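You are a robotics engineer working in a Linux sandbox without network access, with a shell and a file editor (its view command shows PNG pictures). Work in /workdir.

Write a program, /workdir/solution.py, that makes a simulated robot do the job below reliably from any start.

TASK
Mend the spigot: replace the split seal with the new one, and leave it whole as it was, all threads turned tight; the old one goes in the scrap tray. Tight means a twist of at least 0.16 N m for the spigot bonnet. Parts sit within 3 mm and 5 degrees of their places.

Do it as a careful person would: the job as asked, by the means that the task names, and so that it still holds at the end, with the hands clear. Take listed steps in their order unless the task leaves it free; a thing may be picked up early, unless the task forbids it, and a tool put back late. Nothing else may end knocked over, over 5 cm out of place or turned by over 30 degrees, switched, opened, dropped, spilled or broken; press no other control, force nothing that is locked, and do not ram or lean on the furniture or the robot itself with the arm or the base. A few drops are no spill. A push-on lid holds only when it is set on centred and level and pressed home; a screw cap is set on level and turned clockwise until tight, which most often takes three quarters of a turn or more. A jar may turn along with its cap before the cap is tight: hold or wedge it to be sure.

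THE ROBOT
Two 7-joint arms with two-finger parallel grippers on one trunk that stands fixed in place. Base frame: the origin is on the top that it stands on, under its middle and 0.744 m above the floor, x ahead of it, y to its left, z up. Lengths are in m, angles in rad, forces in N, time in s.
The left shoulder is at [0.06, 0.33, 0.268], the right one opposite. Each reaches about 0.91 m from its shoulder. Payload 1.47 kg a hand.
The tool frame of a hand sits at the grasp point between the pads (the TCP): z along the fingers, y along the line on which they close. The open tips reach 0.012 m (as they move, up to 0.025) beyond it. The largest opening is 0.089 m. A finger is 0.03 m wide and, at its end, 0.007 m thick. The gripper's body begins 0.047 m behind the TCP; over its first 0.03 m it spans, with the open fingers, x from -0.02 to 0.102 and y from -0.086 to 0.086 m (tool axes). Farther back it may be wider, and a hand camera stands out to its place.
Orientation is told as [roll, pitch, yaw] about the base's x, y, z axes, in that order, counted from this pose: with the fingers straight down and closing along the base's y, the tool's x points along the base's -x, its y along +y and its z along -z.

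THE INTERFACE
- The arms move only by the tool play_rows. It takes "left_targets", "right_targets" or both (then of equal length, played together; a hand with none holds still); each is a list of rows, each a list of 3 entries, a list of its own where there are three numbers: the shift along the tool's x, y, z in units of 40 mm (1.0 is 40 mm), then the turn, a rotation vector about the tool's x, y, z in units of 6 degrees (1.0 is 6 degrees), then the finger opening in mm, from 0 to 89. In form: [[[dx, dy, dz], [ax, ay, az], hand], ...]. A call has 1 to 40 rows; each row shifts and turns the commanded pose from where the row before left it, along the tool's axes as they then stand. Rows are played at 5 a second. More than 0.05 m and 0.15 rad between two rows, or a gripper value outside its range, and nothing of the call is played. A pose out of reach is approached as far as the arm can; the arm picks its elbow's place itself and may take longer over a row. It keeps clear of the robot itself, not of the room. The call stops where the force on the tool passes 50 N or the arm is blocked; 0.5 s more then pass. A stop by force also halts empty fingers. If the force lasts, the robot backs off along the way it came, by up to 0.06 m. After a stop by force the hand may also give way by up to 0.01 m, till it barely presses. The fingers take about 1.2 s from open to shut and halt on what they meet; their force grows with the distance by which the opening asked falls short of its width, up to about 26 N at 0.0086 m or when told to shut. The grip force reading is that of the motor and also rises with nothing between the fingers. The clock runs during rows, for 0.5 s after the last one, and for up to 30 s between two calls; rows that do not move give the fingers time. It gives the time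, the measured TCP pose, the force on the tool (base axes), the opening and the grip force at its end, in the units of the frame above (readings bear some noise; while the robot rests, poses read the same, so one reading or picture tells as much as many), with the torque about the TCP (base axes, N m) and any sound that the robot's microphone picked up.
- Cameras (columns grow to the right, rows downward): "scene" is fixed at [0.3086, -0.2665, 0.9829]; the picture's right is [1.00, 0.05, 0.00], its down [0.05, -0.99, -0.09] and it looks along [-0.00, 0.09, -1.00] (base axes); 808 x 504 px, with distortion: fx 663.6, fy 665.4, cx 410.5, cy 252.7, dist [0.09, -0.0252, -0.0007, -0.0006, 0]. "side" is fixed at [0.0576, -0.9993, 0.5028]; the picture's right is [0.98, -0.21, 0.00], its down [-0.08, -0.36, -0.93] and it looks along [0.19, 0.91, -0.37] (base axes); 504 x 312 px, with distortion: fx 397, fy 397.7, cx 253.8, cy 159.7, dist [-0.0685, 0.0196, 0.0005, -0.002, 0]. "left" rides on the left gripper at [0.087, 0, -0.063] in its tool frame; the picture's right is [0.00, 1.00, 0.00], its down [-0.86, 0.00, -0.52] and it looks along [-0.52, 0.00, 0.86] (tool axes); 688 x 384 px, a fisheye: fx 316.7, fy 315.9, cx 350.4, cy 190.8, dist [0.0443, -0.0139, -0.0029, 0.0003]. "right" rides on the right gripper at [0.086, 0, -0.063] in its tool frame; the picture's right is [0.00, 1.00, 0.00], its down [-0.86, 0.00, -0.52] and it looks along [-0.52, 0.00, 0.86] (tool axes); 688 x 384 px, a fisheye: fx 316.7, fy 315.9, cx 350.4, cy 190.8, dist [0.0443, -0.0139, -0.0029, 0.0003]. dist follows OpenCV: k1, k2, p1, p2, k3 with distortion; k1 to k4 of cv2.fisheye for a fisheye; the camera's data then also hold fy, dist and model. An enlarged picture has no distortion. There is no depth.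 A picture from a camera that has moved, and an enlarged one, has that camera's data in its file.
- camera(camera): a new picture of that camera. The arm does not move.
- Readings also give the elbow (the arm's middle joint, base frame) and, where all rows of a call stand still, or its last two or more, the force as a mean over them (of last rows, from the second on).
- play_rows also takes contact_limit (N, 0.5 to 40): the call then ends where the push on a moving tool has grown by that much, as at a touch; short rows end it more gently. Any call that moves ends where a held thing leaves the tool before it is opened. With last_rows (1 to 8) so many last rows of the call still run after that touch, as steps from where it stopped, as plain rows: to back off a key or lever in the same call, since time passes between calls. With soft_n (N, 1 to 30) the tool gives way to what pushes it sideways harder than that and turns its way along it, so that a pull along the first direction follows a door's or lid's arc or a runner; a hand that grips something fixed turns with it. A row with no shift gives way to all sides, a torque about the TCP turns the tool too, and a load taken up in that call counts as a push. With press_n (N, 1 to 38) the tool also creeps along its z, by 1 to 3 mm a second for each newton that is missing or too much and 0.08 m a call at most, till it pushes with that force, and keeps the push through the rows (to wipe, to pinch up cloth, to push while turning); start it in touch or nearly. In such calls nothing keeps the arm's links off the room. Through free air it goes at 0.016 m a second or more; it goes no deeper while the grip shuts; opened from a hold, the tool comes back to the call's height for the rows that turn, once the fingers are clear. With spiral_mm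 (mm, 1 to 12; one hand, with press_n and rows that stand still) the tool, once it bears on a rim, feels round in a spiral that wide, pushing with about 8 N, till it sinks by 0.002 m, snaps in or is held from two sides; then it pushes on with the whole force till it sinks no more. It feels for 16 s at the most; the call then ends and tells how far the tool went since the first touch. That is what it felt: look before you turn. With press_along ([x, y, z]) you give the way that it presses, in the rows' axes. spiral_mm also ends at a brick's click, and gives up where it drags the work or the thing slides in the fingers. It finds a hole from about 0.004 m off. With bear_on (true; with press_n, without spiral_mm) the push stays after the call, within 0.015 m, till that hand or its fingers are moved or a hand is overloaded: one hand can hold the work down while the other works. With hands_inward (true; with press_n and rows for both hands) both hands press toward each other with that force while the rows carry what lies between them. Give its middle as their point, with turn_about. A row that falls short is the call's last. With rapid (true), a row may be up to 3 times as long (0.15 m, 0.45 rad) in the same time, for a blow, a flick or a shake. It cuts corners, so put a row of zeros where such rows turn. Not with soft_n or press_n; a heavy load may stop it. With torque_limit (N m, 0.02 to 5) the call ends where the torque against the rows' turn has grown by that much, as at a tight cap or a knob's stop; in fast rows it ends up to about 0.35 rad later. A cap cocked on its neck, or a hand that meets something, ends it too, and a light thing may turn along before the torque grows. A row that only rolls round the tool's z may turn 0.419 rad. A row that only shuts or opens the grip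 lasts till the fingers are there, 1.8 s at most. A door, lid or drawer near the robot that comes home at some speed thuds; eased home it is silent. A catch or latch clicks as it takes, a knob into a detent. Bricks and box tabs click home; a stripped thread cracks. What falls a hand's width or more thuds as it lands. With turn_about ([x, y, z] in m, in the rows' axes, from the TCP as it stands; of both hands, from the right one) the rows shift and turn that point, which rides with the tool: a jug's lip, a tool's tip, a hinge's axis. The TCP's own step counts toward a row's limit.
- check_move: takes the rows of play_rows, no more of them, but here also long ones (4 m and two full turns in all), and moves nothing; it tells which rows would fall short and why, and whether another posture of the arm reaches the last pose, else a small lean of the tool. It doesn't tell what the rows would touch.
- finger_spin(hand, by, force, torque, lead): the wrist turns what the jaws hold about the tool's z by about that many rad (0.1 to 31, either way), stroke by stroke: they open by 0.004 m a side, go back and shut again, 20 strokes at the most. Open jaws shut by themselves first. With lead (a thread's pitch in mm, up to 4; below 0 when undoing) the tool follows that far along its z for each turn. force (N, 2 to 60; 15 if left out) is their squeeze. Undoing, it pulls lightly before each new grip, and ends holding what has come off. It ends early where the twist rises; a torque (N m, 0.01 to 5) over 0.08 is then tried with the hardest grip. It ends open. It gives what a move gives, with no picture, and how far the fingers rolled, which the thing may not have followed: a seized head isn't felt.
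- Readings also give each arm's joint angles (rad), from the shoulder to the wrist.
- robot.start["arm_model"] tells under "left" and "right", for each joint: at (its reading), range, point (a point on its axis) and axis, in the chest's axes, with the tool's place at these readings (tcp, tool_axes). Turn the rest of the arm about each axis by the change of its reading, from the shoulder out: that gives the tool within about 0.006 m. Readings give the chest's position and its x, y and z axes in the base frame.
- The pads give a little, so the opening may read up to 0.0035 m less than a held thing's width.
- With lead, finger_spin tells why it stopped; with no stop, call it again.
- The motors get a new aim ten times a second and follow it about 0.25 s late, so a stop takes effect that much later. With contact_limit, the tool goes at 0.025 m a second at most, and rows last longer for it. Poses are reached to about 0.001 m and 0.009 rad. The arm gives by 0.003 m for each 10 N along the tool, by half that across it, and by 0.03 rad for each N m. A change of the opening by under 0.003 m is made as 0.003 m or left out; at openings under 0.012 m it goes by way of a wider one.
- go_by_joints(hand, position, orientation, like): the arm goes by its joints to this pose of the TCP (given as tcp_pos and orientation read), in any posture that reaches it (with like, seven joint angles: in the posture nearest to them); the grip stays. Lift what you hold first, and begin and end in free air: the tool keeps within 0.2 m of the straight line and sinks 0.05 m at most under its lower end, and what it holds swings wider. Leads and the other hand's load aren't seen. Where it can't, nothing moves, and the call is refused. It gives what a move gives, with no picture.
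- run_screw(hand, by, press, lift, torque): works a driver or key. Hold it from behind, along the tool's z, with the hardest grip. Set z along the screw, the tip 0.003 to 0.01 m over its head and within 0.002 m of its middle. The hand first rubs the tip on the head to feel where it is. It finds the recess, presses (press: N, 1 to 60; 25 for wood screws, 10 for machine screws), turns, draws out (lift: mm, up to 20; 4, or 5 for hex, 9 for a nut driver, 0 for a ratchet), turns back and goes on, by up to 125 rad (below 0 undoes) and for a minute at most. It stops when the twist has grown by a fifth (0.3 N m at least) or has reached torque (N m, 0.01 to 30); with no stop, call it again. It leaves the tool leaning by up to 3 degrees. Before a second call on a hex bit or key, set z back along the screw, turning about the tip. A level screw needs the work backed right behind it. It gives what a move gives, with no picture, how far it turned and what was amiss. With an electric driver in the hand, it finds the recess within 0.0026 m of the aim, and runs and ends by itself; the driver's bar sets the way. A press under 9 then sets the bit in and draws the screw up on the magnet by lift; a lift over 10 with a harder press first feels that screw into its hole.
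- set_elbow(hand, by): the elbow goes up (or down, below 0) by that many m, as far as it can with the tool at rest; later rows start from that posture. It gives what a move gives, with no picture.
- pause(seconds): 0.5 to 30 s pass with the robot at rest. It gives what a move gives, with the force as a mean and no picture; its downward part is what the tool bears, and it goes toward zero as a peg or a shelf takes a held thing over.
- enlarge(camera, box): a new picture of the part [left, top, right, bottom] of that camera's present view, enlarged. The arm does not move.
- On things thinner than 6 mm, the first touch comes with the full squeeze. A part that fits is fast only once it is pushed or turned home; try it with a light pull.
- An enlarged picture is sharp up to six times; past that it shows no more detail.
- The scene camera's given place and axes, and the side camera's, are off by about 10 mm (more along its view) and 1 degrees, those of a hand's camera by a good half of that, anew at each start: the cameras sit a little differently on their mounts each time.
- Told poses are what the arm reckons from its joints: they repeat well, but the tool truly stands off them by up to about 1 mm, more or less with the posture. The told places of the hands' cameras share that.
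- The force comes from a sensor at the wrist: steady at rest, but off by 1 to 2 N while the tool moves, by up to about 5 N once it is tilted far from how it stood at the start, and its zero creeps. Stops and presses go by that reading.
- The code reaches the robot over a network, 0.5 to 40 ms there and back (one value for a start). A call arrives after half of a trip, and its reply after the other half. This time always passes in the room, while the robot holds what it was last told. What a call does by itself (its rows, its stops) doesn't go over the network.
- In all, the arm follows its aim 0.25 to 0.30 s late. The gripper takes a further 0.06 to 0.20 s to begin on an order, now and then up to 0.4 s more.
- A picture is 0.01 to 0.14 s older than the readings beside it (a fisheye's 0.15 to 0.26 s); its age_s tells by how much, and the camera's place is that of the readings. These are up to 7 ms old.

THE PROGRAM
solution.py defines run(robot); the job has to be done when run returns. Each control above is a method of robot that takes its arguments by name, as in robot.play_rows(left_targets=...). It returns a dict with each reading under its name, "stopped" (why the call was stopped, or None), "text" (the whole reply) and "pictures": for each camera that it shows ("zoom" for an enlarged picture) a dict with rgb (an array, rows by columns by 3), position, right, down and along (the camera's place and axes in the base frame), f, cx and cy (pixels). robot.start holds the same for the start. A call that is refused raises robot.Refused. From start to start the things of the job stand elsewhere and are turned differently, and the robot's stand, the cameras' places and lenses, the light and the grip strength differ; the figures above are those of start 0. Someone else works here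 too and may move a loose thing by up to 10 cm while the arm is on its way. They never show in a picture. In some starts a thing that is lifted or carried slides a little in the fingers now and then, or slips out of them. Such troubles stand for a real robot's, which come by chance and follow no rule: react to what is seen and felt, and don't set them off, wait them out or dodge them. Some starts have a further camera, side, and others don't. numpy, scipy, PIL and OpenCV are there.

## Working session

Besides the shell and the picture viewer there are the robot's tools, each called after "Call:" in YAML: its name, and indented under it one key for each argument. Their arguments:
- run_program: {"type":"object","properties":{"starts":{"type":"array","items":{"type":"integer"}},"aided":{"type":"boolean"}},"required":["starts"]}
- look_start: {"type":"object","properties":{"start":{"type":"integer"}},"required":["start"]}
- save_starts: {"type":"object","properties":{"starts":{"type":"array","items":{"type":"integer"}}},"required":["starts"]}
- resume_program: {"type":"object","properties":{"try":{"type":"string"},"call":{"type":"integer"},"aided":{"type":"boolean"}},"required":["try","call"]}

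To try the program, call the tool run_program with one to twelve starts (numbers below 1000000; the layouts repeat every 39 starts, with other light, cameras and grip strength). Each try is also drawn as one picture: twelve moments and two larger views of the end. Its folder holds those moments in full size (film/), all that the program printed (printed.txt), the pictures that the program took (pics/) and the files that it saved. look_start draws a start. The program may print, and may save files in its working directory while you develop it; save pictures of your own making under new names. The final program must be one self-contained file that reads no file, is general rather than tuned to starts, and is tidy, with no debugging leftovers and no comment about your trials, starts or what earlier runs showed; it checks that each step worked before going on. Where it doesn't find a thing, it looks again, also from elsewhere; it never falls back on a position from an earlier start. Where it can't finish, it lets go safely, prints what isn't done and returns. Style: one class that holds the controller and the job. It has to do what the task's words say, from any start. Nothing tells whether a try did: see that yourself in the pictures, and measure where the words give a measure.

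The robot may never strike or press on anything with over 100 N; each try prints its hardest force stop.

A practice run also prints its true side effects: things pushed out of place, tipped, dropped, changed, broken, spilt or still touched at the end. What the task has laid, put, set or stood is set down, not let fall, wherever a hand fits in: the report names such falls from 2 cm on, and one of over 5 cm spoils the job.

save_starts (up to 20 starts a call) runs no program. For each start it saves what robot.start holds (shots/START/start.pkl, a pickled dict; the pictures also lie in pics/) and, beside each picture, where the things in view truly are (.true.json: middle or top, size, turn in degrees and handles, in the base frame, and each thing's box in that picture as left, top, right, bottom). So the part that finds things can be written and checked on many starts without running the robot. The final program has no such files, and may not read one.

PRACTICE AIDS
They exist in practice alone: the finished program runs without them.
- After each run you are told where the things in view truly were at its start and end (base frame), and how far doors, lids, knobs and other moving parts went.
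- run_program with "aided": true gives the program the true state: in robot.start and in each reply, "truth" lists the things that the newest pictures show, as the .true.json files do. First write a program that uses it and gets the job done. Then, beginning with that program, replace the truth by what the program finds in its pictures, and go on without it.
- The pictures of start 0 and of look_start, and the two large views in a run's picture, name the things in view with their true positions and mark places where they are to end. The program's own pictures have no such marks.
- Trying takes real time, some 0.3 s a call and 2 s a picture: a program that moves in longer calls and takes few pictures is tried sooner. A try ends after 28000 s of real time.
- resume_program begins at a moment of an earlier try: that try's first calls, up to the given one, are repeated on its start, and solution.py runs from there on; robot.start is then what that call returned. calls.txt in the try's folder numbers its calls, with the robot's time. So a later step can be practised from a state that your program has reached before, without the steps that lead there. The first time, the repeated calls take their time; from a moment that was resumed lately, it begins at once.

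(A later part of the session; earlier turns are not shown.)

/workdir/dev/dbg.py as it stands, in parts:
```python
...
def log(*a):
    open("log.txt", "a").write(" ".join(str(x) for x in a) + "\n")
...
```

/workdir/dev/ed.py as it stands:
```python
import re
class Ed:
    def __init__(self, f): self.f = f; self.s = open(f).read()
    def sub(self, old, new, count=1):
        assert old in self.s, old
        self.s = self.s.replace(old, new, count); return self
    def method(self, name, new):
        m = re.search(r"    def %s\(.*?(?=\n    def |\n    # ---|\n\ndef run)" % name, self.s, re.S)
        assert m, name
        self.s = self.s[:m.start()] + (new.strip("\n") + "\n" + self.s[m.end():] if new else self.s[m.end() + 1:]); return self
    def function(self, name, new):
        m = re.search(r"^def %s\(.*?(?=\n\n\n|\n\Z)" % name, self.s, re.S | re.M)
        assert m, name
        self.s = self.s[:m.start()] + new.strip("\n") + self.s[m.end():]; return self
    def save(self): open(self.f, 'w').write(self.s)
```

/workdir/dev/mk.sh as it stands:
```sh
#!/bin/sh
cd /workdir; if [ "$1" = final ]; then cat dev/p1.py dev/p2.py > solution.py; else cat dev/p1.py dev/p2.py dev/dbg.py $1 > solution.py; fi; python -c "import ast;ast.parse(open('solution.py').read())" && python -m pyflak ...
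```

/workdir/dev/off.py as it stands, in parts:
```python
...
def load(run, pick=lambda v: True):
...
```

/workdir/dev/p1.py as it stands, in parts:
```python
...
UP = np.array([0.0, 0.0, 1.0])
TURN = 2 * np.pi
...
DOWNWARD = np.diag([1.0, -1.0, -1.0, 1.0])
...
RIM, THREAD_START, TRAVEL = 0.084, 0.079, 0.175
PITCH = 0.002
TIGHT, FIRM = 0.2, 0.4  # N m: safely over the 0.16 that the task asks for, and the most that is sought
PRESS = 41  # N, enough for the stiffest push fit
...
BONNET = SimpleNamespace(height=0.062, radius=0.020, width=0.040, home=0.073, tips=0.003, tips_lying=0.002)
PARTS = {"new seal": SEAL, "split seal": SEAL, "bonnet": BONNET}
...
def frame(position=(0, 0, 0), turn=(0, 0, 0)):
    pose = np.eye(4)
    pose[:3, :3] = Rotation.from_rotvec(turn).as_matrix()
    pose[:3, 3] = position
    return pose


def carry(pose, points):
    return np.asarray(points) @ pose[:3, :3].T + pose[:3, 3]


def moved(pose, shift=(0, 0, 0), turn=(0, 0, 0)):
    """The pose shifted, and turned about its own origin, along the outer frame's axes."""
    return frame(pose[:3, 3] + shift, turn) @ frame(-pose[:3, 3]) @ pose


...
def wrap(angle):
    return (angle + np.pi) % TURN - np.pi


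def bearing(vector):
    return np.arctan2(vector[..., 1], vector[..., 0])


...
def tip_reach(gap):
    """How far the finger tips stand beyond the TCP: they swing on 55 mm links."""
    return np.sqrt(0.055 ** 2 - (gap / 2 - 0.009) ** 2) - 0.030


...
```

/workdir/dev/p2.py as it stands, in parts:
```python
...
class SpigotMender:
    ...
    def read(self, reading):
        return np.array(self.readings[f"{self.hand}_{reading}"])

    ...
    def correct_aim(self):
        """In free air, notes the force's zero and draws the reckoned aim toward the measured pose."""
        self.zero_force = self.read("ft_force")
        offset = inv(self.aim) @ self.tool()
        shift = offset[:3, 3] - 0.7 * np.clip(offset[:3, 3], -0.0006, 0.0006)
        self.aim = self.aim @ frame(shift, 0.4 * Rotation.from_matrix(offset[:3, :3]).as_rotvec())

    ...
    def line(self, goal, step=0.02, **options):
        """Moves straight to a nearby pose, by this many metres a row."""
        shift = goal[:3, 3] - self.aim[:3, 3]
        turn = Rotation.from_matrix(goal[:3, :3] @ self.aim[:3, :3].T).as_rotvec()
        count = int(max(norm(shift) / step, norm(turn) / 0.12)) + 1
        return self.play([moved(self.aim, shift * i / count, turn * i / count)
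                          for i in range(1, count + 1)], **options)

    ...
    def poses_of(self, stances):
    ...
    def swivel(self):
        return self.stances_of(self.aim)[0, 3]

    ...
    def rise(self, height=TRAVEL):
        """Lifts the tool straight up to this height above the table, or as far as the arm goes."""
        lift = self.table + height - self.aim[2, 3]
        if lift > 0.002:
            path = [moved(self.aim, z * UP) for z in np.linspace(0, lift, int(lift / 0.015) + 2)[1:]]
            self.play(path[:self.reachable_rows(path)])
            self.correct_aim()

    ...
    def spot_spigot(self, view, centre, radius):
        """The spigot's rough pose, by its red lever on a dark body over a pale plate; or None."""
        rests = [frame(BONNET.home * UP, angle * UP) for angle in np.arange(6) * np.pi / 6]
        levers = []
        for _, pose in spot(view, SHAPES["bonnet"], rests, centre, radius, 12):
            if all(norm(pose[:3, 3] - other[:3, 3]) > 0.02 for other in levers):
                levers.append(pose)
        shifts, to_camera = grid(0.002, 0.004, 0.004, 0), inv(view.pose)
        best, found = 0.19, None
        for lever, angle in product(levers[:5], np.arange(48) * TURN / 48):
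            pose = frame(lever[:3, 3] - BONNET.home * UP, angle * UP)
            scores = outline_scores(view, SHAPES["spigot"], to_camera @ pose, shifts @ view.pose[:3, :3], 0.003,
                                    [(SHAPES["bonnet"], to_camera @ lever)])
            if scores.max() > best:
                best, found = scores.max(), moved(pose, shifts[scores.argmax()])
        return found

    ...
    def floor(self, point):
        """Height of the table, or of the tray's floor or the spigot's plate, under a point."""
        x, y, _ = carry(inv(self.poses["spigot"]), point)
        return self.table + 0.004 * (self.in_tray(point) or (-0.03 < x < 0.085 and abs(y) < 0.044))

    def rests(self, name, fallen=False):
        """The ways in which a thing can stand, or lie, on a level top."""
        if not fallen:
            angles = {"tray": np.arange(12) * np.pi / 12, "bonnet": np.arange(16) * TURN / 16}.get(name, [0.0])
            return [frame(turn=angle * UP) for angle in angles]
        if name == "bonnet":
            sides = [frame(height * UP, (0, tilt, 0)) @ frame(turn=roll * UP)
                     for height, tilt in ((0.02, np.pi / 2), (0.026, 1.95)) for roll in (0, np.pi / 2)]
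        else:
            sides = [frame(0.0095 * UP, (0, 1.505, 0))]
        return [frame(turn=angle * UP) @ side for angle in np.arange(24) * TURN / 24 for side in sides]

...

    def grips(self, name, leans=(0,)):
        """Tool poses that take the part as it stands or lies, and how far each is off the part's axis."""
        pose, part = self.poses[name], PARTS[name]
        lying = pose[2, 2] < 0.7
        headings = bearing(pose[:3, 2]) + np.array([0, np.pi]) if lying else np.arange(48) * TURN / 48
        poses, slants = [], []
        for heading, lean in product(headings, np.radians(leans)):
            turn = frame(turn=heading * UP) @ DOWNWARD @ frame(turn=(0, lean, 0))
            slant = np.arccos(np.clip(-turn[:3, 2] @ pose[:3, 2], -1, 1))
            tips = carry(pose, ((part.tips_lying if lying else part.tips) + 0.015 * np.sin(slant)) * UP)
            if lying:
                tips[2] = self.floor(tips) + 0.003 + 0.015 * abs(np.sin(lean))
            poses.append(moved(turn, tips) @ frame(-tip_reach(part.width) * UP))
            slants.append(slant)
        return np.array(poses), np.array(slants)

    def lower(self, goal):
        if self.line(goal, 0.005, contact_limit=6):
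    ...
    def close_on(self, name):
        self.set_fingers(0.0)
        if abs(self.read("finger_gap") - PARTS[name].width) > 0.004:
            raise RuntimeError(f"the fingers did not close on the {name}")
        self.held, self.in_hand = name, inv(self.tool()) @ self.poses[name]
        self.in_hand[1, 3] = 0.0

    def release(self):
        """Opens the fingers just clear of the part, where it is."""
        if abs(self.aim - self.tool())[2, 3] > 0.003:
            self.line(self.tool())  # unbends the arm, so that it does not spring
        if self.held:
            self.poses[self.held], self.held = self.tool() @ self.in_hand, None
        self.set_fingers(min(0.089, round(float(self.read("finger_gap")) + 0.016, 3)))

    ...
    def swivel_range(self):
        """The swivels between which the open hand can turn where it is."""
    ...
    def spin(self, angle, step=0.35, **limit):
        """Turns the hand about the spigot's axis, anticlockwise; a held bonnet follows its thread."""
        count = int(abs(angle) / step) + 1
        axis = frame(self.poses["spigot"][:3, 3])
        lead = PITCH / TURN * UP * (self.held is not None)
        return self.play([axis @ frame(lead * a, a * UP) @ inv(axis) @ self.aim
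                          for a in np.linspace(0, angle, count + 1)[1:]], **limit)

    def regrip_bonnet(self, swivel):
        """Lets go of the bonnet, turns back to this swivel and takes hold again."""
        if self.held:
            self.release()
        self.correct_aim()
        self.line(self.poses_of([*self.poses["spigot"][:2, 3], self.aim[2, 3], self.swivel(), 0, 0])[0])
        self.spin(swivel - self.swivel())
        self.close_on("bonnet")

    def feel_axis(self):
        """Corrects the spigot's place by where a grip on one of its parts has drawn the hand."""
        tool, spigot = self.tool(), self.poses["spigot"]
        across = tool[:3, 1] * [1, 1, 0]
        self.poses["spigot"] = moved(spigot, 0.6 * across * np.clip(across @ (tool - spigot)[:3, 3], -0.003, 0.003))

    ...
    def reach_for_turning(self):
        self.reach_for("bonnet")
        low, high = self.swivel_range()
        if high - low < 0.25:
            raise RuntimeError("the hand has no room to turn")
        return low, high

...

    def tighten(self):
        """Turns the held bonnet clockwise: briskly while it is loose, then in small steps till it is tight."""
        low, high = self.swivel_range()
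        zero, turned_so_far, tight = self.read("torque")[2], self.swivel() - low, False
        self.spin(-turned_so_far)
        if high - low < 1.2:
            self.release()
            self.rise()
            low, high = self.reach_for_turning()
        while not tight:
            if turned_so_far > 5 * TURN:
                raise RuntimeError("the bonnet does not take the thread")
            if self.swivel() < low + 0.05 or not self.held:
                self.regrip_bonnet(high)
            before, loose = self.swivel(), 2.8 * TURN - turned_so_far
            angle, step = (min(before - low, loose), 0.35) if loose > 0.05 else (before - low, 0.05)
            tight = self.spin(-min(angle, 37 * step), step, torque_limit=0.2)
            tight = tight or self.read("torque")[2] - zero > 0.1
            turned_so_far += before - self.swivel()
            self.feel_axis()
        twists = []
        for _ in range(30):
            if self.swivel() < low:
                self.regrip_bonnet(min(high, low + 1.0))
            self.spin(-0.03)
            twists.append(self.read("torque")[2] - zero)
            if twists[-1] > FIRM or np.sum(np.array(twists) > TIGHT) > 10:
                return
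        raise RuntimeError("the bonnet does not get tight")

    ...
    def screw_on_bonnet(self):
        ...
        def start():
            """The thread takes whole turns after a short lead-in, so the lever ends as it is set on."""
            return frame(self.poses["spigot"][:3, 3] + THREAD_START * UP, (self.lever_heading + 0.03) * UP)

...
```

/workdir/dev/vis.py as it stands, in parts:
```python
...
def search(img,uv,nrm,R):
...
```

```bash
cd /workdir && cat > tmp/tw.py <<'E'
import re,sys
for r in sys.argv[1:]:
    s=open(r+'/log.txt').read()
    for part in s.split('\ntighten')[1:]:
        part,fin=part.split('FINAL')[0],(part.split('FINAL')+[''])[1].split('\n')[0]
        o=[]; prev=None; tot=0
        for l in part.split('\n'):
            m=re.search(r'n=(\d+) .*h=([\d.]+) sw=(-?[\d.]+) .*F=\[(.*?)\] Tz=(-?[\d.]+) gap=([\d.]+)',l)
            if not m: continue
            sw=float(m[3]); F=[float(x) for x in m[4].split(',')]
            if float(m[6])<45 and (prev is None or abs(sw-prev)>0.015):
                d=0 if prev is None else prev-sw; tot+=d
                o.append(f"{m[5]}" if 0<d<0.06 else f"[{d:.2f} h{m[2]} F{(F[0]**2+F[1]**2)**.5:.0f},{F[2]:.0f} T{m[5]}]")
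            prev=sw
        print(r[5:], fin[8:34], f'{tot:.2f}', ' '.join(o))
E
python tmp/tw.py runs/025_start1[2348]; grep -h "sight bonnet r=0.038\|FINAL" runs/025_start1[23]/log.txt | cut -c1-150
```

```text
025_start12 dz 0.4 dyaw -13.7 fit 0.94 15.30 [0.00 h110.0 F8,7 T0.02] [4.65 h106.2 F2,0 T0.01] [4.65 h105.0 F4,0 T0.03] [4.66 h103.5 F1,0 T-0.03] [1.05 h103.7 F1,0 T-0.19] 0.21 0.21 0.24 0.24 0.27 0.29 0.28 0.28 0.28 0.41
025_start12 dz -0.1 dyaw 2.3 fit 0.96  18.48 [0.00 h109.3 F2,4 T0.02] [4.66 h105.7 F3,0 T0.0] [4.65 h104.2 F1,-0 T-0.04] [4.66 h102.7 F0,-0 T-0.05] [3.20 h101.9 F3,-0 T0.0] [1.06 h101.5 F2,0 T-0.13] 0.21 0.21 0.22 0.21 0.23 0.26 0.26 0.25 0.59
025_start13 dz -1.0 dyaw 12.4 fit 0.72 15.16 [0.00 h103.2 F5,4 T0.0] [4.79 h100.5 F7,0 T0.01] [4.80 h98.9 F9,3 T0.02] [4.24 h96.9 F10,1 T0.03] [0.56 h96.9 F11,2 T0.04] [0.52 h97.3 F1,-0 T-0.05] 0.22 0.21 0.2 0.25 0.3 0.25 0.27 0.25 0.57
025_start13 dz -0.3 dyaw -17.9 fit 0.7 15.14 [0.00 h103.8 F5,3 T0.02] [4.65 h101.2 F4,1 T0.03] [4.65 h99.6 F3,-0 T0.04] [4.54 h98.5 F3,0 T-0.03] [0.11 h98.4 F3,-0 T0.03] [0.95 h97.6 F0,-0 T-0.16] 0.23 0.23 0.25 0.29 0.29 0.29 0.28 0.39
025_start13 dz 0.7 dyaw 2.6 fit 0.82 E 18.30 [0.00 h106.9 F1,3 T0.03] [4.80 h103.3 F3,-0 T0.01] [4.80 h101.6 F1,-0 T0.0] [4.80 h100.2 F3,-0 T-0.01] [2.59 h99.6 F1,-0 T-0.02] [1.06 h99.3 F1,-0 T-0.16] 0.22 0.24 0.25 0.27 0.28 0.3 0.27 0.28 0.66
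025_start14 dz 0.3 dyaw 3.0 fit 0.96 E 18.30 [0.00 h106.3 F3,6 T0.01] [4.81 h102.5 F3,0 T0.02] [4.81 h101.1 F3,1 T0.01] [4.80 h99.3 F0,0 T0.01] [2.60 h98.8 F0,0 T-0.05] [1.05 h98.5 F0,1 T-0.21] 0.2 0.23 0.26 0.26 0.26 0.27 0.27 0.56
025_start18 dz 0.4 dyaw -0.5 fit 0.92  18.19 [0.00 h105.3 F5,6 T0.04] [4.80 h102.4 F5,0 T0.02] [4.80 h101.0 F4,0 T0.01] [4.81 h100.3 F5,1 T0.0] [2.45 h99.1 F3,0 T0.03] [1.11 h98.8 F1,0 T-0.07] 0.25 0.22 0.28 0.29 0.25 0.28 0.36 0.48
   #175 sight bonnet r=0.038 [0.99] [  86.5 -123.3   -2.6] tilt 0 ERR [0.5 0.7 0.4] yaw 90 truetilt 0 0.0s
   #179 sight bonnet r=0.038 [0.96] [  86.3 -123.3   -2.6] tilt 0 ERR [0.3 0.7 0.4] yaw 90 truetilt 0 0.0s
   #230 FINAL bonnet dz 0.4 dyaw -13.7 fit 0.94 ERR [0.8 0.2 0.8] yaw 90 truetilt 0
   #284 sight bonnet r=0.038 [0.94] [  86.7 -124.1   -2.6] tilt 0 ERR [-0.2 -0.1  0.4] yaw 90 truetilt 0 0.0s
   #288 sight bonnet r=0.038 [0.96] [  86.6 -123.8   -2.6] tilt 0 ERR [-0.3  0.2  0.4] yaw 90 truetilt 0 0.0s
   #341 FINAL bonnet dz -0.1 dyaw 2.3 fit 0.96 ERR [0.7 0.2 0.3] yaw 91 truetilt 0
   #182 sight bonnet r=0.038 [0.87] [ 138.5 -124.9   -1.9] tilt 0 ERR [0.5 1.  0.1] yaw 90 truetilt 0 0.0s
   #186 sight bonnet r=0.038 [0.94] [ 138.7 -125.2   -1.9] tilt 0 ERR [0.6 0.7 0.1] yaw 90 truetilt 0 0.0s
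   #237 FINAL bonnet dz -1.0 dyaw 12.4 fit 0.72 ERR [ 0.2 -0.5  0. ] yaw 90 truetilt 0
   #291 sight bonnet r=0.038 [0.92] [ 257.2 -245.9   -1.9] tilt 0 ERR [0.4 0.1 0.1] yaw 89 truetilt 0 0.0s
   #295 sight bonnet r=0.038 [0.95] [ 257.1 -245.6   -1.9] tilt 0 ERR [0.2 0.3 0.1] yaw 90 truetilt 0 0.0s
   #346 FINAL bonnet dz -0.3 dyaw -17.9 fit 0.79 ERR [ 0.1 -0.3  0.8] yaw 91 truetilt 0
   #400 sight bonnet r=0.038 [0.98] [ 258.  -245.1   -1.9] tilt 0 ERR [1.  0.8 0.1] yaw 90 truetilt 0 0.0s
   #404 sight bonnet r=0.038 [0.91] [ 257.9 -245.4   -1.9] tilt 0 ERR [0.9 0.5 0.1] yaw 90 truetilt 0 0.0s
   #455 FINAL bonnet dz 0.7 dyaw 2.6 fit 0.82 ERR [ 0.2 -0.3  1.7] yaw 88 truetilt 0
```

```bash
cd /workdir && cat > tmp/t11.py <<'E'
exec(open('/workdir/dev/off.py').read())
for run in sys.argv[1:]:
    d=pickle.load(open(run+'/dbg.pkl','rb')); y0=None; o=[]
    for v in d['views']:
        t=v['truth'].get('spigot bonnet')
        if not t: continue
        if y0 is None: y0=t['yaw']
        if v.get('hold') and v['held']=='bonnet':
            P=v['tool']@v['in_hand']; o.append(f"#{v['n']} believed {np.degrees(wrap(bearing(P[:3,0])-np.radians(y0+90))):.1f} true {t['yaw']-y0} gap {v['gap']} tilt {t['tilt']}")
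    print(run[5:], o)
E
python tmp/t11.py runs/025*; grep -A4 "hold bonnet" runs/025_start1[23]/log.txt | grep -o "#[0-9]*\|gap=[0-9.]*" | tr '\n' ' '
```

```text
025_start12 ['#186 believed 1.9 true -8.0 gap 0.0391 tilt 2', '#296 believed 2.0 true 2.0 gap 0.04 tilt 2']
025_start13 ['#193 believed 2.0 true 2.0 gap 0.0399 tilt 0', '#302 believed 2.2 true -9.0 gap 0.0393 tilt 0', '#411 believed 2.1 true 6.0 gap 0.0393 tilt 0']
025_start14 ['#175 believed 1.2 true 1.0 gap 0.04 tilt 0']
025_start15 ['#176 believed 2.0 true 2.0 gap 0.04 tilt 0']
025_start18 ['#176 believed 1.5 true 1.0 gap 0.0389 tilt 0']
025_start6 ['#216 believed 0.8 true 2.0 gap 0.0385 tilt 2']
#186 #187 gap=39.1 #188 gap=38.3 #189 gap=38.3 #190 gap=38.3 #296 #297 gap=40.0 #298 gap=40.0 #299 gap=40.0 #300 gap=40.0 #193 #194 gap=39.9 #195 gap=38.7 #196 gap=38.7 #197 gap=38.7 #302 #303 gap=39.3 #304 gap=39.3 #305 gap=39.3 #306 gap=39.3 #411 #412 gap=39.3 #413 gap=39.3 #414 gap=39.3 #415 gap=39.3 
```

```bash
cd /workdir && cat > tmp/t11.py <<'E'
exec(open('/workdir/dev/off.py').read())
o=[]
for run in sys.argv[1:]:
    d=pickle.load(open(run+'/dbg.pkl','rb'))
    for v in d['views']:
        t=v['truth'].get('spigot bonnet')
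        if t and v['held']=='bonnet':
            o.append((round((t['yaw']+90-np.degrees(bearing(v['tool'][:3,0])))%360), round(v['gap']*1000,1)))
for per in (30,36,22.5): print(per, sorted((round(a%per),g) for a,g in o))
E
python tmp/t11.py runs/02[01345]* | tr -d '(),' 
```

```text
30 [0 39.9 0 40.0 0 40.0 1 39.9 1 39.9 1 39.9 1 40.0 1 40.0 1 40.0 1 40.0 1 40.0 1 40.0 3 39.9 3 39.9 3 40.0 3 40.0 3 40.0 3 40.0 4 39.9 5 39.7 5 39.7 6 39.6 6 39.6 8 39.6 8 39.6 10 39.1 10 39.3 13 38.8 13 38.8 13 38.8 13 38.9 14 38.4 14 38.5 14 38.9 15 38.3 15 38.4 15 38.4 15 38.9 16 38.8 16 38.8 16 38.8 16 38.9 16 38.9 17 39.1 18 39.1 18 39.1 18 39.2 19 39.1 19 39.2 19 39.3 20 39.3 21 39.5 21 39.5 21 39.6 21 39.7 22 39.6 23 39.6 23 39.6 23 39.6 24 39.5 25 39.6 26 39.6 27 39.9 27 39.9 28 39.9 28 40.0 29 39.9 29 40.0 29 40.0]
36 [0 39.9 0 40.0 0 40.0 1 38.9 1 39.6 1 39.9 1 39.9 1 40.0 1 40.0 1 40.0 1 40.0 1 40.0 3 39.5 3 39.9 3 39.9 4 39.9 5 39.6 5 39.7 5 39.7 6 39.5 6 39.6 7 38.8 8 39.6 8 39.6 9 39.9 10 39.1 10 39.3 10 39.6 11 39.6 11 40.0 13 40.0 14 38.4 14 38.5 15 38.3 15 38.9 15 40.0 15 40.0 15 40.0 15 40.0 16 38.9 19 38.8 19 38.8 21 38.4 21 38.4 21 39.5 21 39.9 22 38.8 22 38.8 22 38.9 23 39.1 24 39.1 24 39.1 25 39.1 25 39.3 26 38.9 27 39.7 28 38.8 29 39.6 30 39.2 30 39.6 31 39.2 31 39.9 32 39.3 32 39.6 33 39.6 34 39.9 34 40.0 35 39.9 35 40.0]
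22.5 [0 39.6 0 39.9 0 40.0 0 40.0 1 38.8 1 39.9 1 39.9 1 40.0 1 40.0 1 40.0 1 40.0 1 40.0 2 39.5 3 39.2 3 39.9 3 39.9 4 39.2 4 39.9 4 39.9 5 39.3 5 39.7 5 39.7 6 38.8 6 38.8 6 38.9 6 39.6 6 39.6 6 40.0 8 38.4 8 38.4 8 38.8 8 38.8 8 38.9 8 39.6 8 39.6 8 39.9 8 40.0 10 39.1 10 39.1 10 39.1 10 39.1 10 39.3 10 39.6 10 40.0 10 40.0 10 40.0 10 40.0 12 39.1 12 39.3 12 39.9 14 38.4 14 38.5 14 39.6 14 39.7 15 38.3 15 38.9 16 38.9 16 39.6 16 39.6 18 39.6 20 38.8 20 39.9 20 40.0 21 39.5 21 39.5 21 39.6 22 38.9 22 39.9 22 40.0]
```

```bash
cd /workdir && cat > tmp/e.py <<'E'
import sys; sys.path.insert(0,'dev')
from ed import Ed
e=Ed('dev/p2.py')
e.method('grips', '''
    def grips(self, name, leans=(0,)):
        """Tool poses that take the part as it stands or lies, and how far each is off the part's axis."""
        pose, part = self.poses[name], PARTS[name]
        lying = pose[2, 2] < 0.7
        headings = bearing(pose[:3, 2]) + angles(2) if lying else bearing(pose[:3, 0]) + angles(48)
        poses, slants = [], []
        for heading, lean in product(headings, np.radians(leans)):
            turn = frame(turn=heading * UP) @ DOWNWARD @ frame(turn=(0, lean, 0))
            slant = np.arccos(np.clip(-turn[:3, 2] @ pose[:3, 2], -1, 1))
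            tips = carry(pose, ((part.tips_lying if lying else part.tips) + 0.015 * np.sin(slant)) * UP)
            if lying:
                tips[2] = self.floor(tips) + 0.003 + 0.015 * abs(np.sin(lean))
            poses.append(moved(turn, tips) @ frame(-tip_reach(part.width) * UP))
            slants.append(slant)
        return np.array(poses), np.array(slants)
''')
e.method('regrip_bonnet', '''
    def regrip_bonnet(self, swivel):
        """Lets go of the bonnet, turns back to this swivel and takes hold again."""
        if self.held:
            self.release()
        self.spin(swivel - self.swivel())
        self.correct_aim()
        height = self.poses["bonnet"][2, 3] + BONNET.tips + tip_reach(BONNET.width)
        self.line(self.poses_of([*self.poses["spigot"][:2, 3], height, self.swivel(), 0, 0])[0])
        self.close_on("bonnet")
''')
e.method('tighten', '''
    def tighten(self):
        """Turns the held bonnet clockwise: briskly while it is loose, then in small steps till it is tight."""
        low, high = self.swivel_range()
        zero, first = self.read("torque")[2], min(0.8, self.swivel() - low)
        self.spin(-first)
        self.release()
        if high - low < 1.2:
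            self.rise()
            low, high = self.reach_for_turning()
        left, snug, twists = THREAD - first, False, []
        while left > -2 * TURN and len(twists) < 40:
            if not self.held or self.swivel() < low + 0.03:
                self.regrip_bonnet(min(high, low + 1.0) if snug else high)
            before = self.swivel()
            if snug:
                self.spin(-0.03)
            else:
                angle, step = (left - 1.0, 0.35) if left > 1.05 else (1.8, 0.05)
                snug = self.spin(-min(angle, before - low), step, torque_limit=0.2)
                self.feel_axis()
            left -= before - self.swivel()
            twist = self.read("torque")[2] - zero
            snug = snug or twist > 0.1
            twists += [twist] * snug
            if twist > FIRM or twist > TIGHT and (left < 0.015 or np.sum(np.array(twists) > TIGHT) > 10):
                return
        raise RuntimeError("the bonnet does not get tight")
''')
e.sub('''            """The thread takes whole turns after a short lead-in, so the lever ends as it is set on."""
            return frame(self.poses["spigot"][:3, 3] + THREAD_START * UP, (self.lever_heading + 0.03) * UP)''', '''            """Where to set the bonnet on, so that its lever ends as it was."""
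            return frame(self.poses["spigot"][:3, 3] + THREAD_START * UP, (self.lever_heading + THREAD) * UP)''')
e.s=e.s.replace('np.arange(48) * TURN / 48','angles(48)').replace('np.arange(24) * TURN / 24','angles(24)').replace('np.arange(6) * np.pi / 6','angles(6) / 2')
e.sub('''            angles = {"tray": np.arange(12) * np.pi / 12, "bonnet": np.arange(16) * TURN / 16}.get(name, [0.0])
            return [frame(turn=angle * UP) for angle in angles]''', '''            headings = {"tray": angles(12) / 2, "bonnet": angles(16)}.get(name, [0.0])
            return [frame(turn=heading * UP) for heading in headings]''')
e.sub('twists += [twist] * snug', 'twists += [twist] if snug else []')
e.save()
e=Ed('dev/p1.py')
e.function('circle', '''
def angles(count):
    return np.arange(count) * TURN / count


def circle(count):
    return np.c_[np.cos(angles(count)), np.sin(angles(count)), np.zeros(count)]
''')
e.sub('PITCH = 0.002\n', 'PITCH, THREAD = 0.002, 3 * TURN - 0.05  # m a turn, and rad from the thread\'s start to tight\n')
e.save()
E
python tmp/e.py; dev/mk.sh; grep -n "angles" dev/p2.py | cut -c1-90
```

```text
1430 solution.py
289:        elif abs(self.read("joint angles")[[2, 4]]).max() > 2:
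368:        rests = [frame(BONNET.home * UP, angle * UP) for angle in angles(6) / 2]
375:        for lever, angle in product(levers[:5], angles(48)):
479:            headings = {"tray": angles(12) / 2, "bonnet": angles(16)}.get(name, [0.0])
486:        return [frame(turn=angle * UP) @ side for angle in angles(24) for side in side
576:        headings = bearing(pose[:3, 2]) + angles(2) if lying else bearing(pose[:3, 0])
651:        return np.array([frame(point, angle * UP) for angle in angles(48)]) @ rest @ i
```

```bash
cd /workdir && ls && wc -l dev/p1.py dev/p2.py solution.py && cat dev/p1.py
```

```text
dev
pics
runs
shots
solution.py
start0
tmp
   360 dev/p1.py
   980 dev/p2.py
  1430 solution.py
  2770 total
"""Mends the spigot: bonnet off, split seal into the scrap tray, new seal in, bonnet back on tight.

Things are found by colour and outline, then measured by fitting solid models to the edges in the
hand camera's pictures. Poses are 4 x 4 matrices in the base frame; shapes are drawn up in mm.
"""
import re
from itertools import product
from types import SimpleNamespace

import cv2
import numpy as np
from numpy.linalg import inv, norm
from scipy.ndimage import distance_transform_edt, gaussian_filter, map_coordinates, maximum_filter
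from scipy.spatial import ConvexHull
from scipy.spatial.transform import Rotation

UP = np.array([0.0, 0.0, 1.0])
TURN = 2 * np.pi
GREEN, PALE, WHITE, DARK, RED, YELLOW, TAN = range(7)
DOWNWARD = np.diag([1.0, -1.0, -1.0, 1.0])

# Heights above the table (m): the spigot's rim, the bonnet's foot as it meets the thread, the hand on its way.
RIM, THREAD_START, TRAVEL = 0.084, 0.079, 0.175
PITCH, THREAD = 0.002, 3 * TURN - 0.05  # m a turn, and rad from the thread's start to tight
TIGHT, FIRM = 0.2, 0.4  # N m: safely over the 0.16 that the task asks for, and the most that is sought
PRESS = 41  # N, enough for the stiffest push fit
GIVE = 0.00015  # m for each N across the tool

# A part's size and gripped width, its foot's height when home, and how far from its foot the finger tips stay (m).
SEAL = SimpleNamespace(height=0.043, radius=0.011, width=0.012, home=0.058, tips=0.0285, tips_lying=0.024)
BONNET = SimpleNamespace(height=0.062, radius=0.020, width=0.040, home=0.073, tips=0.003, tips_lying=0.002)
PARTS = {"new seal": SEAL, "split seal": SEAL, "bonnet": BONNET}


# ---------------------------------------------------------------- geometry

def frame(position=(0, 0, 0), turn=(0, 0, 0)):
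    pose = np.eye(4)
    pose[:3, :3] = Rotation.from_rotvec(turn).as_matrix()
    pose[:3, 3] = position
    return pose


def carry(pose, points):
    return np.asarray(points) @ pose[:3, :3].T + pose[:3, 3]


def moved(pose, shift=(0, 0, 0), turn=(0, 0, 0)):
    """The pose shifted, and turned about its own origin, along the outer frame's axes."""
    return frame(pose[:3, 3] + shift, turn) @ frame(-pose[:3, 3]) @ pose


def unit(vectors):
    return vectors / np.maximum(norm(vectors, axis=-1, keepdims=True), 1e-12)


def wrap(angle):
    return (angle + np.pi) % TURN - np.pi


def bearing(vector):
    return np.arctan2(vector[..., 1], vector[..., 0])


def angles(count):
    return np.arange(count) * TURN / count


def circle(count):
    return np.c_[np.cos(angles(count)), np.sin(angles(count)), np.zeros(count)]


def grid(step, *spans):
    """Offsets in steps, out to the given span along each axis."""
    axes = [np.arange(-round(span / step), round(span / step) + 1) * step for span in spans]
    return np.stack(np.meshgrid(*axes, indexing="ij"), -1).reshape(-1, len(spans))


# ---------------------------------------------------------------- shapes

def block(xs, ys, zs):
    return np.array(list(product(xs, ys, zs)), float)


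def turned(*profile):
    """Corners of a round solid about z, from its (radius, height) pairs."""
    return np.vstack([radius * circle(32) + height * UP for radius, height in profile])


def shape(*solids, mark=(0, 0, 0), mark_size=20, spacing=2.0):
    """Joins convex solids, each (colour, corners), into points along their edges.

    The mark is the middle of a patch of the first solid's colour, by which the thing is spotted.
    """
    rows, planes = [], []
    for index, (colour, corners) in enumerate(solids):
        hull = ConvexHull(corners)
        normals = hull.equations[:, :3]
        planes.append(np.unique(hull.equations.round(5), axis=0) / [1, 1, 1, 1000])
        for face, k in product(range(len(normals)), range(3)):
            other = hull.neighbors[face, k]
            if other > face and normals[face] @ normals[other] < 0.9995:
                a, b = corners[hull.simplices[face, [k - 1, k - 2]]]
                count = max(1, round(norm(b - a) / spacing))
                rows += [[*(a + (b - a) * (i + 0.5) / count) / 1000, *unit(b - a),
                          *normals[face], *normals[other], index, colour] for i in range(count)]
    rows = np.array(rows)
    return SimpleNamespace(
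        points=rows[:, :3], tangents=rows[:, 3:6], faces=rows[:, 6:12].reshape(-1, 2, 3),
        owners=rows[:, 12].astype(int), colours=rows[:, 13].astype(int), planes=planes,
        colour=solids[0][0], mark=np.array(mark) / 1000, mark_size=mark_size / 1000, spacing=spacing / 1000)


def seal_shape(colour):
    return shape((colour, turned((9.5, 0), (11, 22.5))), (colour, turned((6, 22.5), (6, 42))),
                 mark=(0, 0, 20), spacing=1.5)


def tip_reach(gap):
    """How far the finger tips stand beyond the TCP: they swing on 55 mm links."""
    return np.sqrt(0.055 ** 2 - (gap / 2 - 0.009) ** 2) - 0.030


def finger_shape(gap):
    half, tip = 500 * gap, 1000 * tip_reach(gap)
    layers = [((-15, 14.5), (0.1, 2), -1.3), ((-15, 15.5), (2, 7), -0.8), ((-8, 8), (7, 14), -11.3)]
    return shape(*[(DARK, block(xs, side * (half + np.array(ys)), (tip - 60, tip + end)))
                   for side in (-1, 1) for xs, ys, end in layers], spacing=1.5)


SHAPES = {
    "spigot": shape(
        (DARK, turned((14.8, 44.7), (14.8, 84))),
        (DARK, turned((7.3, 22.4), (10, 46))),
        (DARK, turned((9.8, 0), (9.8, 50))[:, ::-1] + 56.3 * UP),
        (DARK, turned((15.6, 48), (15.6, 56.2))[:, ::-1] + 56.3 * UP),
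        (PALE, block((-29.6, 84.6), (-44.4, 44.4), (3.5, 4.1))),
        (PALE, block((18.3, 41.6), (-66.4, 66.4), (2.5, 3))),
        (PALE, block((56.2, 59.6), (-27.6, 27.6), (4.1, 83.8))), spacing=3.0),
    "bonnet": shape(
        (RED, np.vstack([block((-5, 5), (-8, 8), [32.3]), block((-5.5, -0.3), (-11, 11), [61.7])])),
        (DARK, turned((20, 0), (20, 21.6))),
        (DARK, turned((10.9, 21.6), (10.9, 32.3))), mark=(-1.5, 0, 50), mark_size=16),
    "new seal": seal_shape(WHITE),
    "split seal": seal_shape(TAN),
    "tray": shape((YELLOW, np.vstack([turned((5, 0), (8.7, 21))[::2] + corner
                                      for corner in block((-36, 36), (-46, 46), [0])])),
                  mark=(0, 0, 11), mark_size=90, spacing=4.0),
}


# ---------------------------------------------------------------- vision

def ramp(values, low, high):
    return np.clip((values - low) / (high - low), 0, 1)


def table_colour(log, usual=None):
    """The green of the table in a picture of log colours, or the usual one if it shows none like that."""
    patches = cv2.resize(log, None, fx=1 / 8, fy=1 / 8, interpolation=cv2.INTER_AREA).reshape(-1, 3)
    plain = patches[(np.ptp(patches, axis=1) < 0.35) & (patches[:, 1] > np.log(60))]
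    plain = plain if len(plain) > 20 else patches
    greenness = plain @ [-0.5, 1, -0.5]
    green = np.median(plain[greenness >= np.percentile(greenness, 97) - 0.04], axis=0)
    return green if usual is None or norm(np.diff(green - usual)) < 0.05 else usual


def colour_classes(log):
    """How well each pixel fits each colour class, from its log colour against that of the table."""
    r, g, b = log.transpose(2, 0, 1)
    tint, warmth = g - (r + b) / 2, r - b
    hue = tint - 0.3 * warmth
    neutral = ramp(abs(warmth - 0.07), 0.35, 0.2)
    return np.stack([
        ramp(abs(tint), 0.07, 0.04) * ramp(abs(warmth), 0.25, 0.15) * ramp(g, -0.9, -0.6),
        neutral * ramp(g - 4 * tint, -0.2, 1.1),
        neutral * (0.6 * ramp(tint, -0.015, -0.06) * ramp(g, -0.9, -0.5) + 0.4 * ramp(g, -0.1, 0.5)),
        ramp(g, -0.25, -0.7) * ramp(warmth, 0.6, 0.35),
        ramp(r - g, 0.35, 0.6) * ramp(g - b, 0.4, 0.2),
        ramp(warmth, 0.3, 0.5) * ramp(hue, -0.24, -0.18) * ramp(tint, -0.03, 0.03),
        ramp(warmth, 0.45, 0.65) * ramp(hue, -0.19, -0.25) * ramp(tint, -0.25, -0.15),
    ], -1)


def project(view, local):
    """Pixels at which a view shows points given in its camera's frame."""
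    x, y, z = np.moveaxis(local, -1, 0)
    radius = np.hypot(x, y) + 1e-12
    if view.model == "fisheye":
        angle = np.arctan2(radius, z)
        spread = angle * np.polyval([*view.dist[::-1], 1], np.minimum(angle, 1.5) ** 2)
    else:
        spread = radius / np.maximum(z, 1e-4)
        if view.model:
            spread = spread * np.polyval([*view.dist[1::-1], 1], np.minimum(spread, 1.0) ** 2)
    return np.stack([x, y], -1) * (spread / radius)[..., None] * view.focal + view.centre


def in_picture(view, pixels, border=0):
    return ((pixels >= border) & (pixels <= view.size - 1 - border)).all(-1)


def colour_at(view, pixels, colours):
    """Class values at these pixels; zero outside the picture."""
    column, row = np.moveaxis(np.clip(pixels.round(), 0, view.size - 1).astype(int), -1, 0)
    return view.classes[row, column, colours] * in_picture(view, pixels)


def colour_of(view, points, colour):
    """Class values that a view shows at these points of the room."""
    return colour_at(view, project(view, carry(inv(view.pose), points)), colour)


def covered(points, eye, planes):
    """Which points the convex solid with these planes hides from the eye."""
    start = points @ planes[:, :3].T + planes[:, 3]
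    rate = start - (planes[:, :3] @ eye + planes[:, 3]) + 1e-12
    enter = np.where(rate > 0, start / rate, 0).max(1, initial=0)
    leave = np.where(rate < 0, start / rate, 1).min(1, initial=1)
    return (leave - enter) * norm(points - eye, axis=1) > 0.0004


def visible_edges(model, pose, others=()):
    """Edge points that the camera sees of a model posed in its frame, and which are on an outline."""
    eye = inv(pose)[:3, 3]
    front = np.einsum("ni,nki->nk", eye - model.points, model.faces) > 0
    outline = front[:, 0] != front[:, 1]
    seen = np.flatnonzero(outline | front.all(1) & (model.faces.prod(1).sum(1) < 0.6))
    for index, planes in enumerate(model.planes):
        seen = seen[(model.owners[seen] == index) | ~covered(model.points[seen], eye, planes)]
    for other, its_pose in others:
        to_other = inv(its_pose)
        for planes in other.planes:
            seen = seen[~covered(carry(to_other @ pose, model.points[seen]), to_other[:3, 3], planes)]
    return seen, outline[seen]


def edge_pixels(view, model, pose, seen):
    """Pixels of edge points, and the outward normals of the edges there."""
    points = model.points[seen]
    outward = np.cross(model.tangents[seen], unit(points - inv(pose)[:3, 3]))
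    outward *= np.sign((outward * model.faces[seen].sum(1)).sum(1, keepdims=True))
    here, ahead, outside = (project(view, carry(pose, points + 1e-4 * step))
                            for step in (0, model.tangents[seen], outward))
    normals = unit(ahead - here)[:, ::-1] * [1, -1]
    return here, normals * np.where((normals * (outside - here)).sum(1, keepdims=True) < 0, -1, 1)


def outline_scores(view, model, pose, shifts, band, others=()):
    """For each shift of the pose, how well the model's colours end at its outline (up to 1)."""
    seen, outline = visible_edges(model, pose, others)
    seen = seen[outline]
    seen = seen[::1 + len(seen) // 150]
    if len(seen) < 8:
        return np.zeros(len(shifts))
    pixels, normals = edge_pixels(view, model, pose, seen)
    points, colours = carry(pose, model.points[seen]), model.colours[seen]
    slopes = (project(view, points + 1e-4 * np.eye(3)[:, None]) - pixels) / 1e-4
    pixels = pixels + np.tensordot(shifts, slopes, 1)
    step = normals * max(1.5, band * view.focal[0] / norm(points.mean(0)))
    contrast = colour_at(view, pixels - step, colours) - colour_at(view, pixels + step, colours)
    contrast *= 0.6 * in_picture(view, pixels + step) + 0.4 * colour_at(view, pixels + 2 * step, GREEN)
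    weights = np.bincount(colours)[colours] ** -0.8
    return contrast @ weights / weights.sum()


def nearest_edges(view, pixels, normals, reach):
    """Offset along each normal to the strongest edge within reach pixels, and its strength."""
    steps = np.arange(-round(2 * reach) - 2, round(2 * reach) + 3) / 2
    lines = (pixels[:, None] + steps[:, None] * normals[:, None]).astype(np.float32)
    profiles = cv2.remap(view.image, lines, None, cv2.INTER_LINEAR, borderMode=cv2.BORDER_REPLICATE)
    slopes = norm(profiles[:, 2:] - profiles[:, :-2], axis=2)
    before, middle, after, steps = slopes[:, :-2], slopes[:, 1:-1], slopes[:, 2:], steps[2:-2]
    peaks = middle * (middle >= before) * (middle >= after)
    offsets = steps + 0.25 * (before - after) / np.minimum(before - 2 * middle + after, -1e-6)
    best = np.arange(len(pixels)), (peaks * np.exp(-(steps / reach) ** 2)).argmax(1)
    return offsets[best] * (peaks[best] > 0), peaks[best]


def fit_edges(views, arrange, spread, reaches):
    """Finds the numbers x, each about zero give or take its spread, that lay models on their edges.

    arrange(x, view) lists (model, pose in the camera's frame, weight); a model of weight zero only
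    hides others. Returns x and the share of the outlines that then lies on edges.
    """
    spread = np.array(spread, float)
    x, share = np.zeros(len(spread)), 0.0
    for reach in reaches:
        slopes, misses, weights, outlines = [], [], [], []
        for view in views:
            placed = arrange(x, view)
            nudged = [arrange(x + step, view) for step in 1e-5 * np.eye(len(x))]
            for index, (model, pose, weight) in enumerate(placed):
                if not weight:
                    continue
                seen, outline = visible_edges(model, pose, [p[:2] for p in placed if p[0] is not model])
                pixels, normals = edge_pixels(view, model, pose, seen)
                keep = in_picture(view, pixels, 3)
                if not keep.any():
                    continue
                points, pixels, normals = model.points[seen[keep]], pixels[keep], normals[keep]
                scale = max(2.0, reach * view.focal[0] / norm(carry(pose, points.mean(0))))
                offsets, strengths = nearest_edges(view, pixels, normals, scale)
                moves = [project(view, carry(other[index][1], points)) - pixels for other in nudged]
                slopes.append((np.array(moves) * normals).sum(2).T / 1e-5 / scale)
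                misses.append(offsets / scale)
                weights.append(weight * ramp(strengths, 3, 20))
                outlines.append(np.where(strengths > 4, 1, -1) * (outline | (model.colours[seen] != DARK))[keep])
        if not slopes:
            return x, 0.0
        slopes, misses, weights, outlines = map(np.concatenate, (slopes, misses, weights, outlines))
        trust = weights
        for _ in range(8):
            step = np.linalg.solve(slopes.T * trust @ slopes + np.diag(spread ** -2),
                                   slopes.T * trust @ misses - x / spread ** 2)
            left = misses - slopes @ step
            trust = weights / (1 + (left / 0.4) ** 2) ** 2
        x = x + step
        share = np.sum((outlines > 0) & (abs(left) < 0.5)) / max(45, np.count_nonzero(outlines))
    return x, share


def spot(view, model, rests, centre, radius, count=5):
    """Likely poses of a thing that rests, in one of the given ways, on the level through centre.

    Returns (score, pose) pairs, the best first.
    """
    to_camera, eye = inv(view.pose), view.pose[:3, 3]
    cell = max(0.003, model.mark_size / 12)
    points = centre + grid(cell, radius, radius, 0) + carry(rests[0], model.mark)[2] * UP
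    side = round(len(points) ** 0.5)
    patch = colour_at(view, project(view, carry(to_camera, points)), model.colour).reshape(side, side)
    blur = 0.3 * model.mark_size / cell
    blobs = gaussian_filter(patch, blur) - gaussian_filter(patch, 2 * blur)
    blobs = (blobs * (blobs == maximum_filter(blobs, round(4 * blur)))).ravel()
    span = 0.008 + 0.2 * model.mark_size
    shifts = grid(span / 7, span, span, 0)
    found = []
    for index in [i for i in np.argsort(-blobs)[:count] if blobs[i] > 0.04]:
        ray = points[index] - eye
        for rest in rests:
            mark = carry(rest, model.mark)
            pose = moved(rest, eye + ray * (centre[2] + mark[2] - eye[2]) / ray[2] - mark)
            scores = outline_scores(view, model, to_camera @ pose, shifts @ view.pose[:3, :3], span / 7)
            found.append((scores.max(), moved(pose, shifts[scores.argmax()])))
    return sorted(found, key=lambda pair: -pair[0])


def make_view(picture, mount=np.eye(4), green=None):
    """A picture with its camera's data; mount is how the camera truly sits against its told pose."""
    told = frame(picture["position"])
    told[:3, :3] = Rotation.from_matrix(np.c_[picture["right"], picture["down"], picture["along"]]).as_matrix()
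    image = cv2.GaussianBlur(picture["rgb"].astype(np.float32), (0, 0), 0.8)
    log = np.log(image + 6)
    green = table_colour(log, green)
    return SimpleNamespace(
        image=image, green=green, classes=colour_classes(log - green), size=np.array(image.shape[1::-1]),
        focal=np.array([picture["f"], picture.get("fy", picture["f"])]),
        centre=np.array([picture["cx"], picture["cy"]]),
        model=picture.get("model"), dist=picture.get("dist"), told=told, pose=told @ mount)
```

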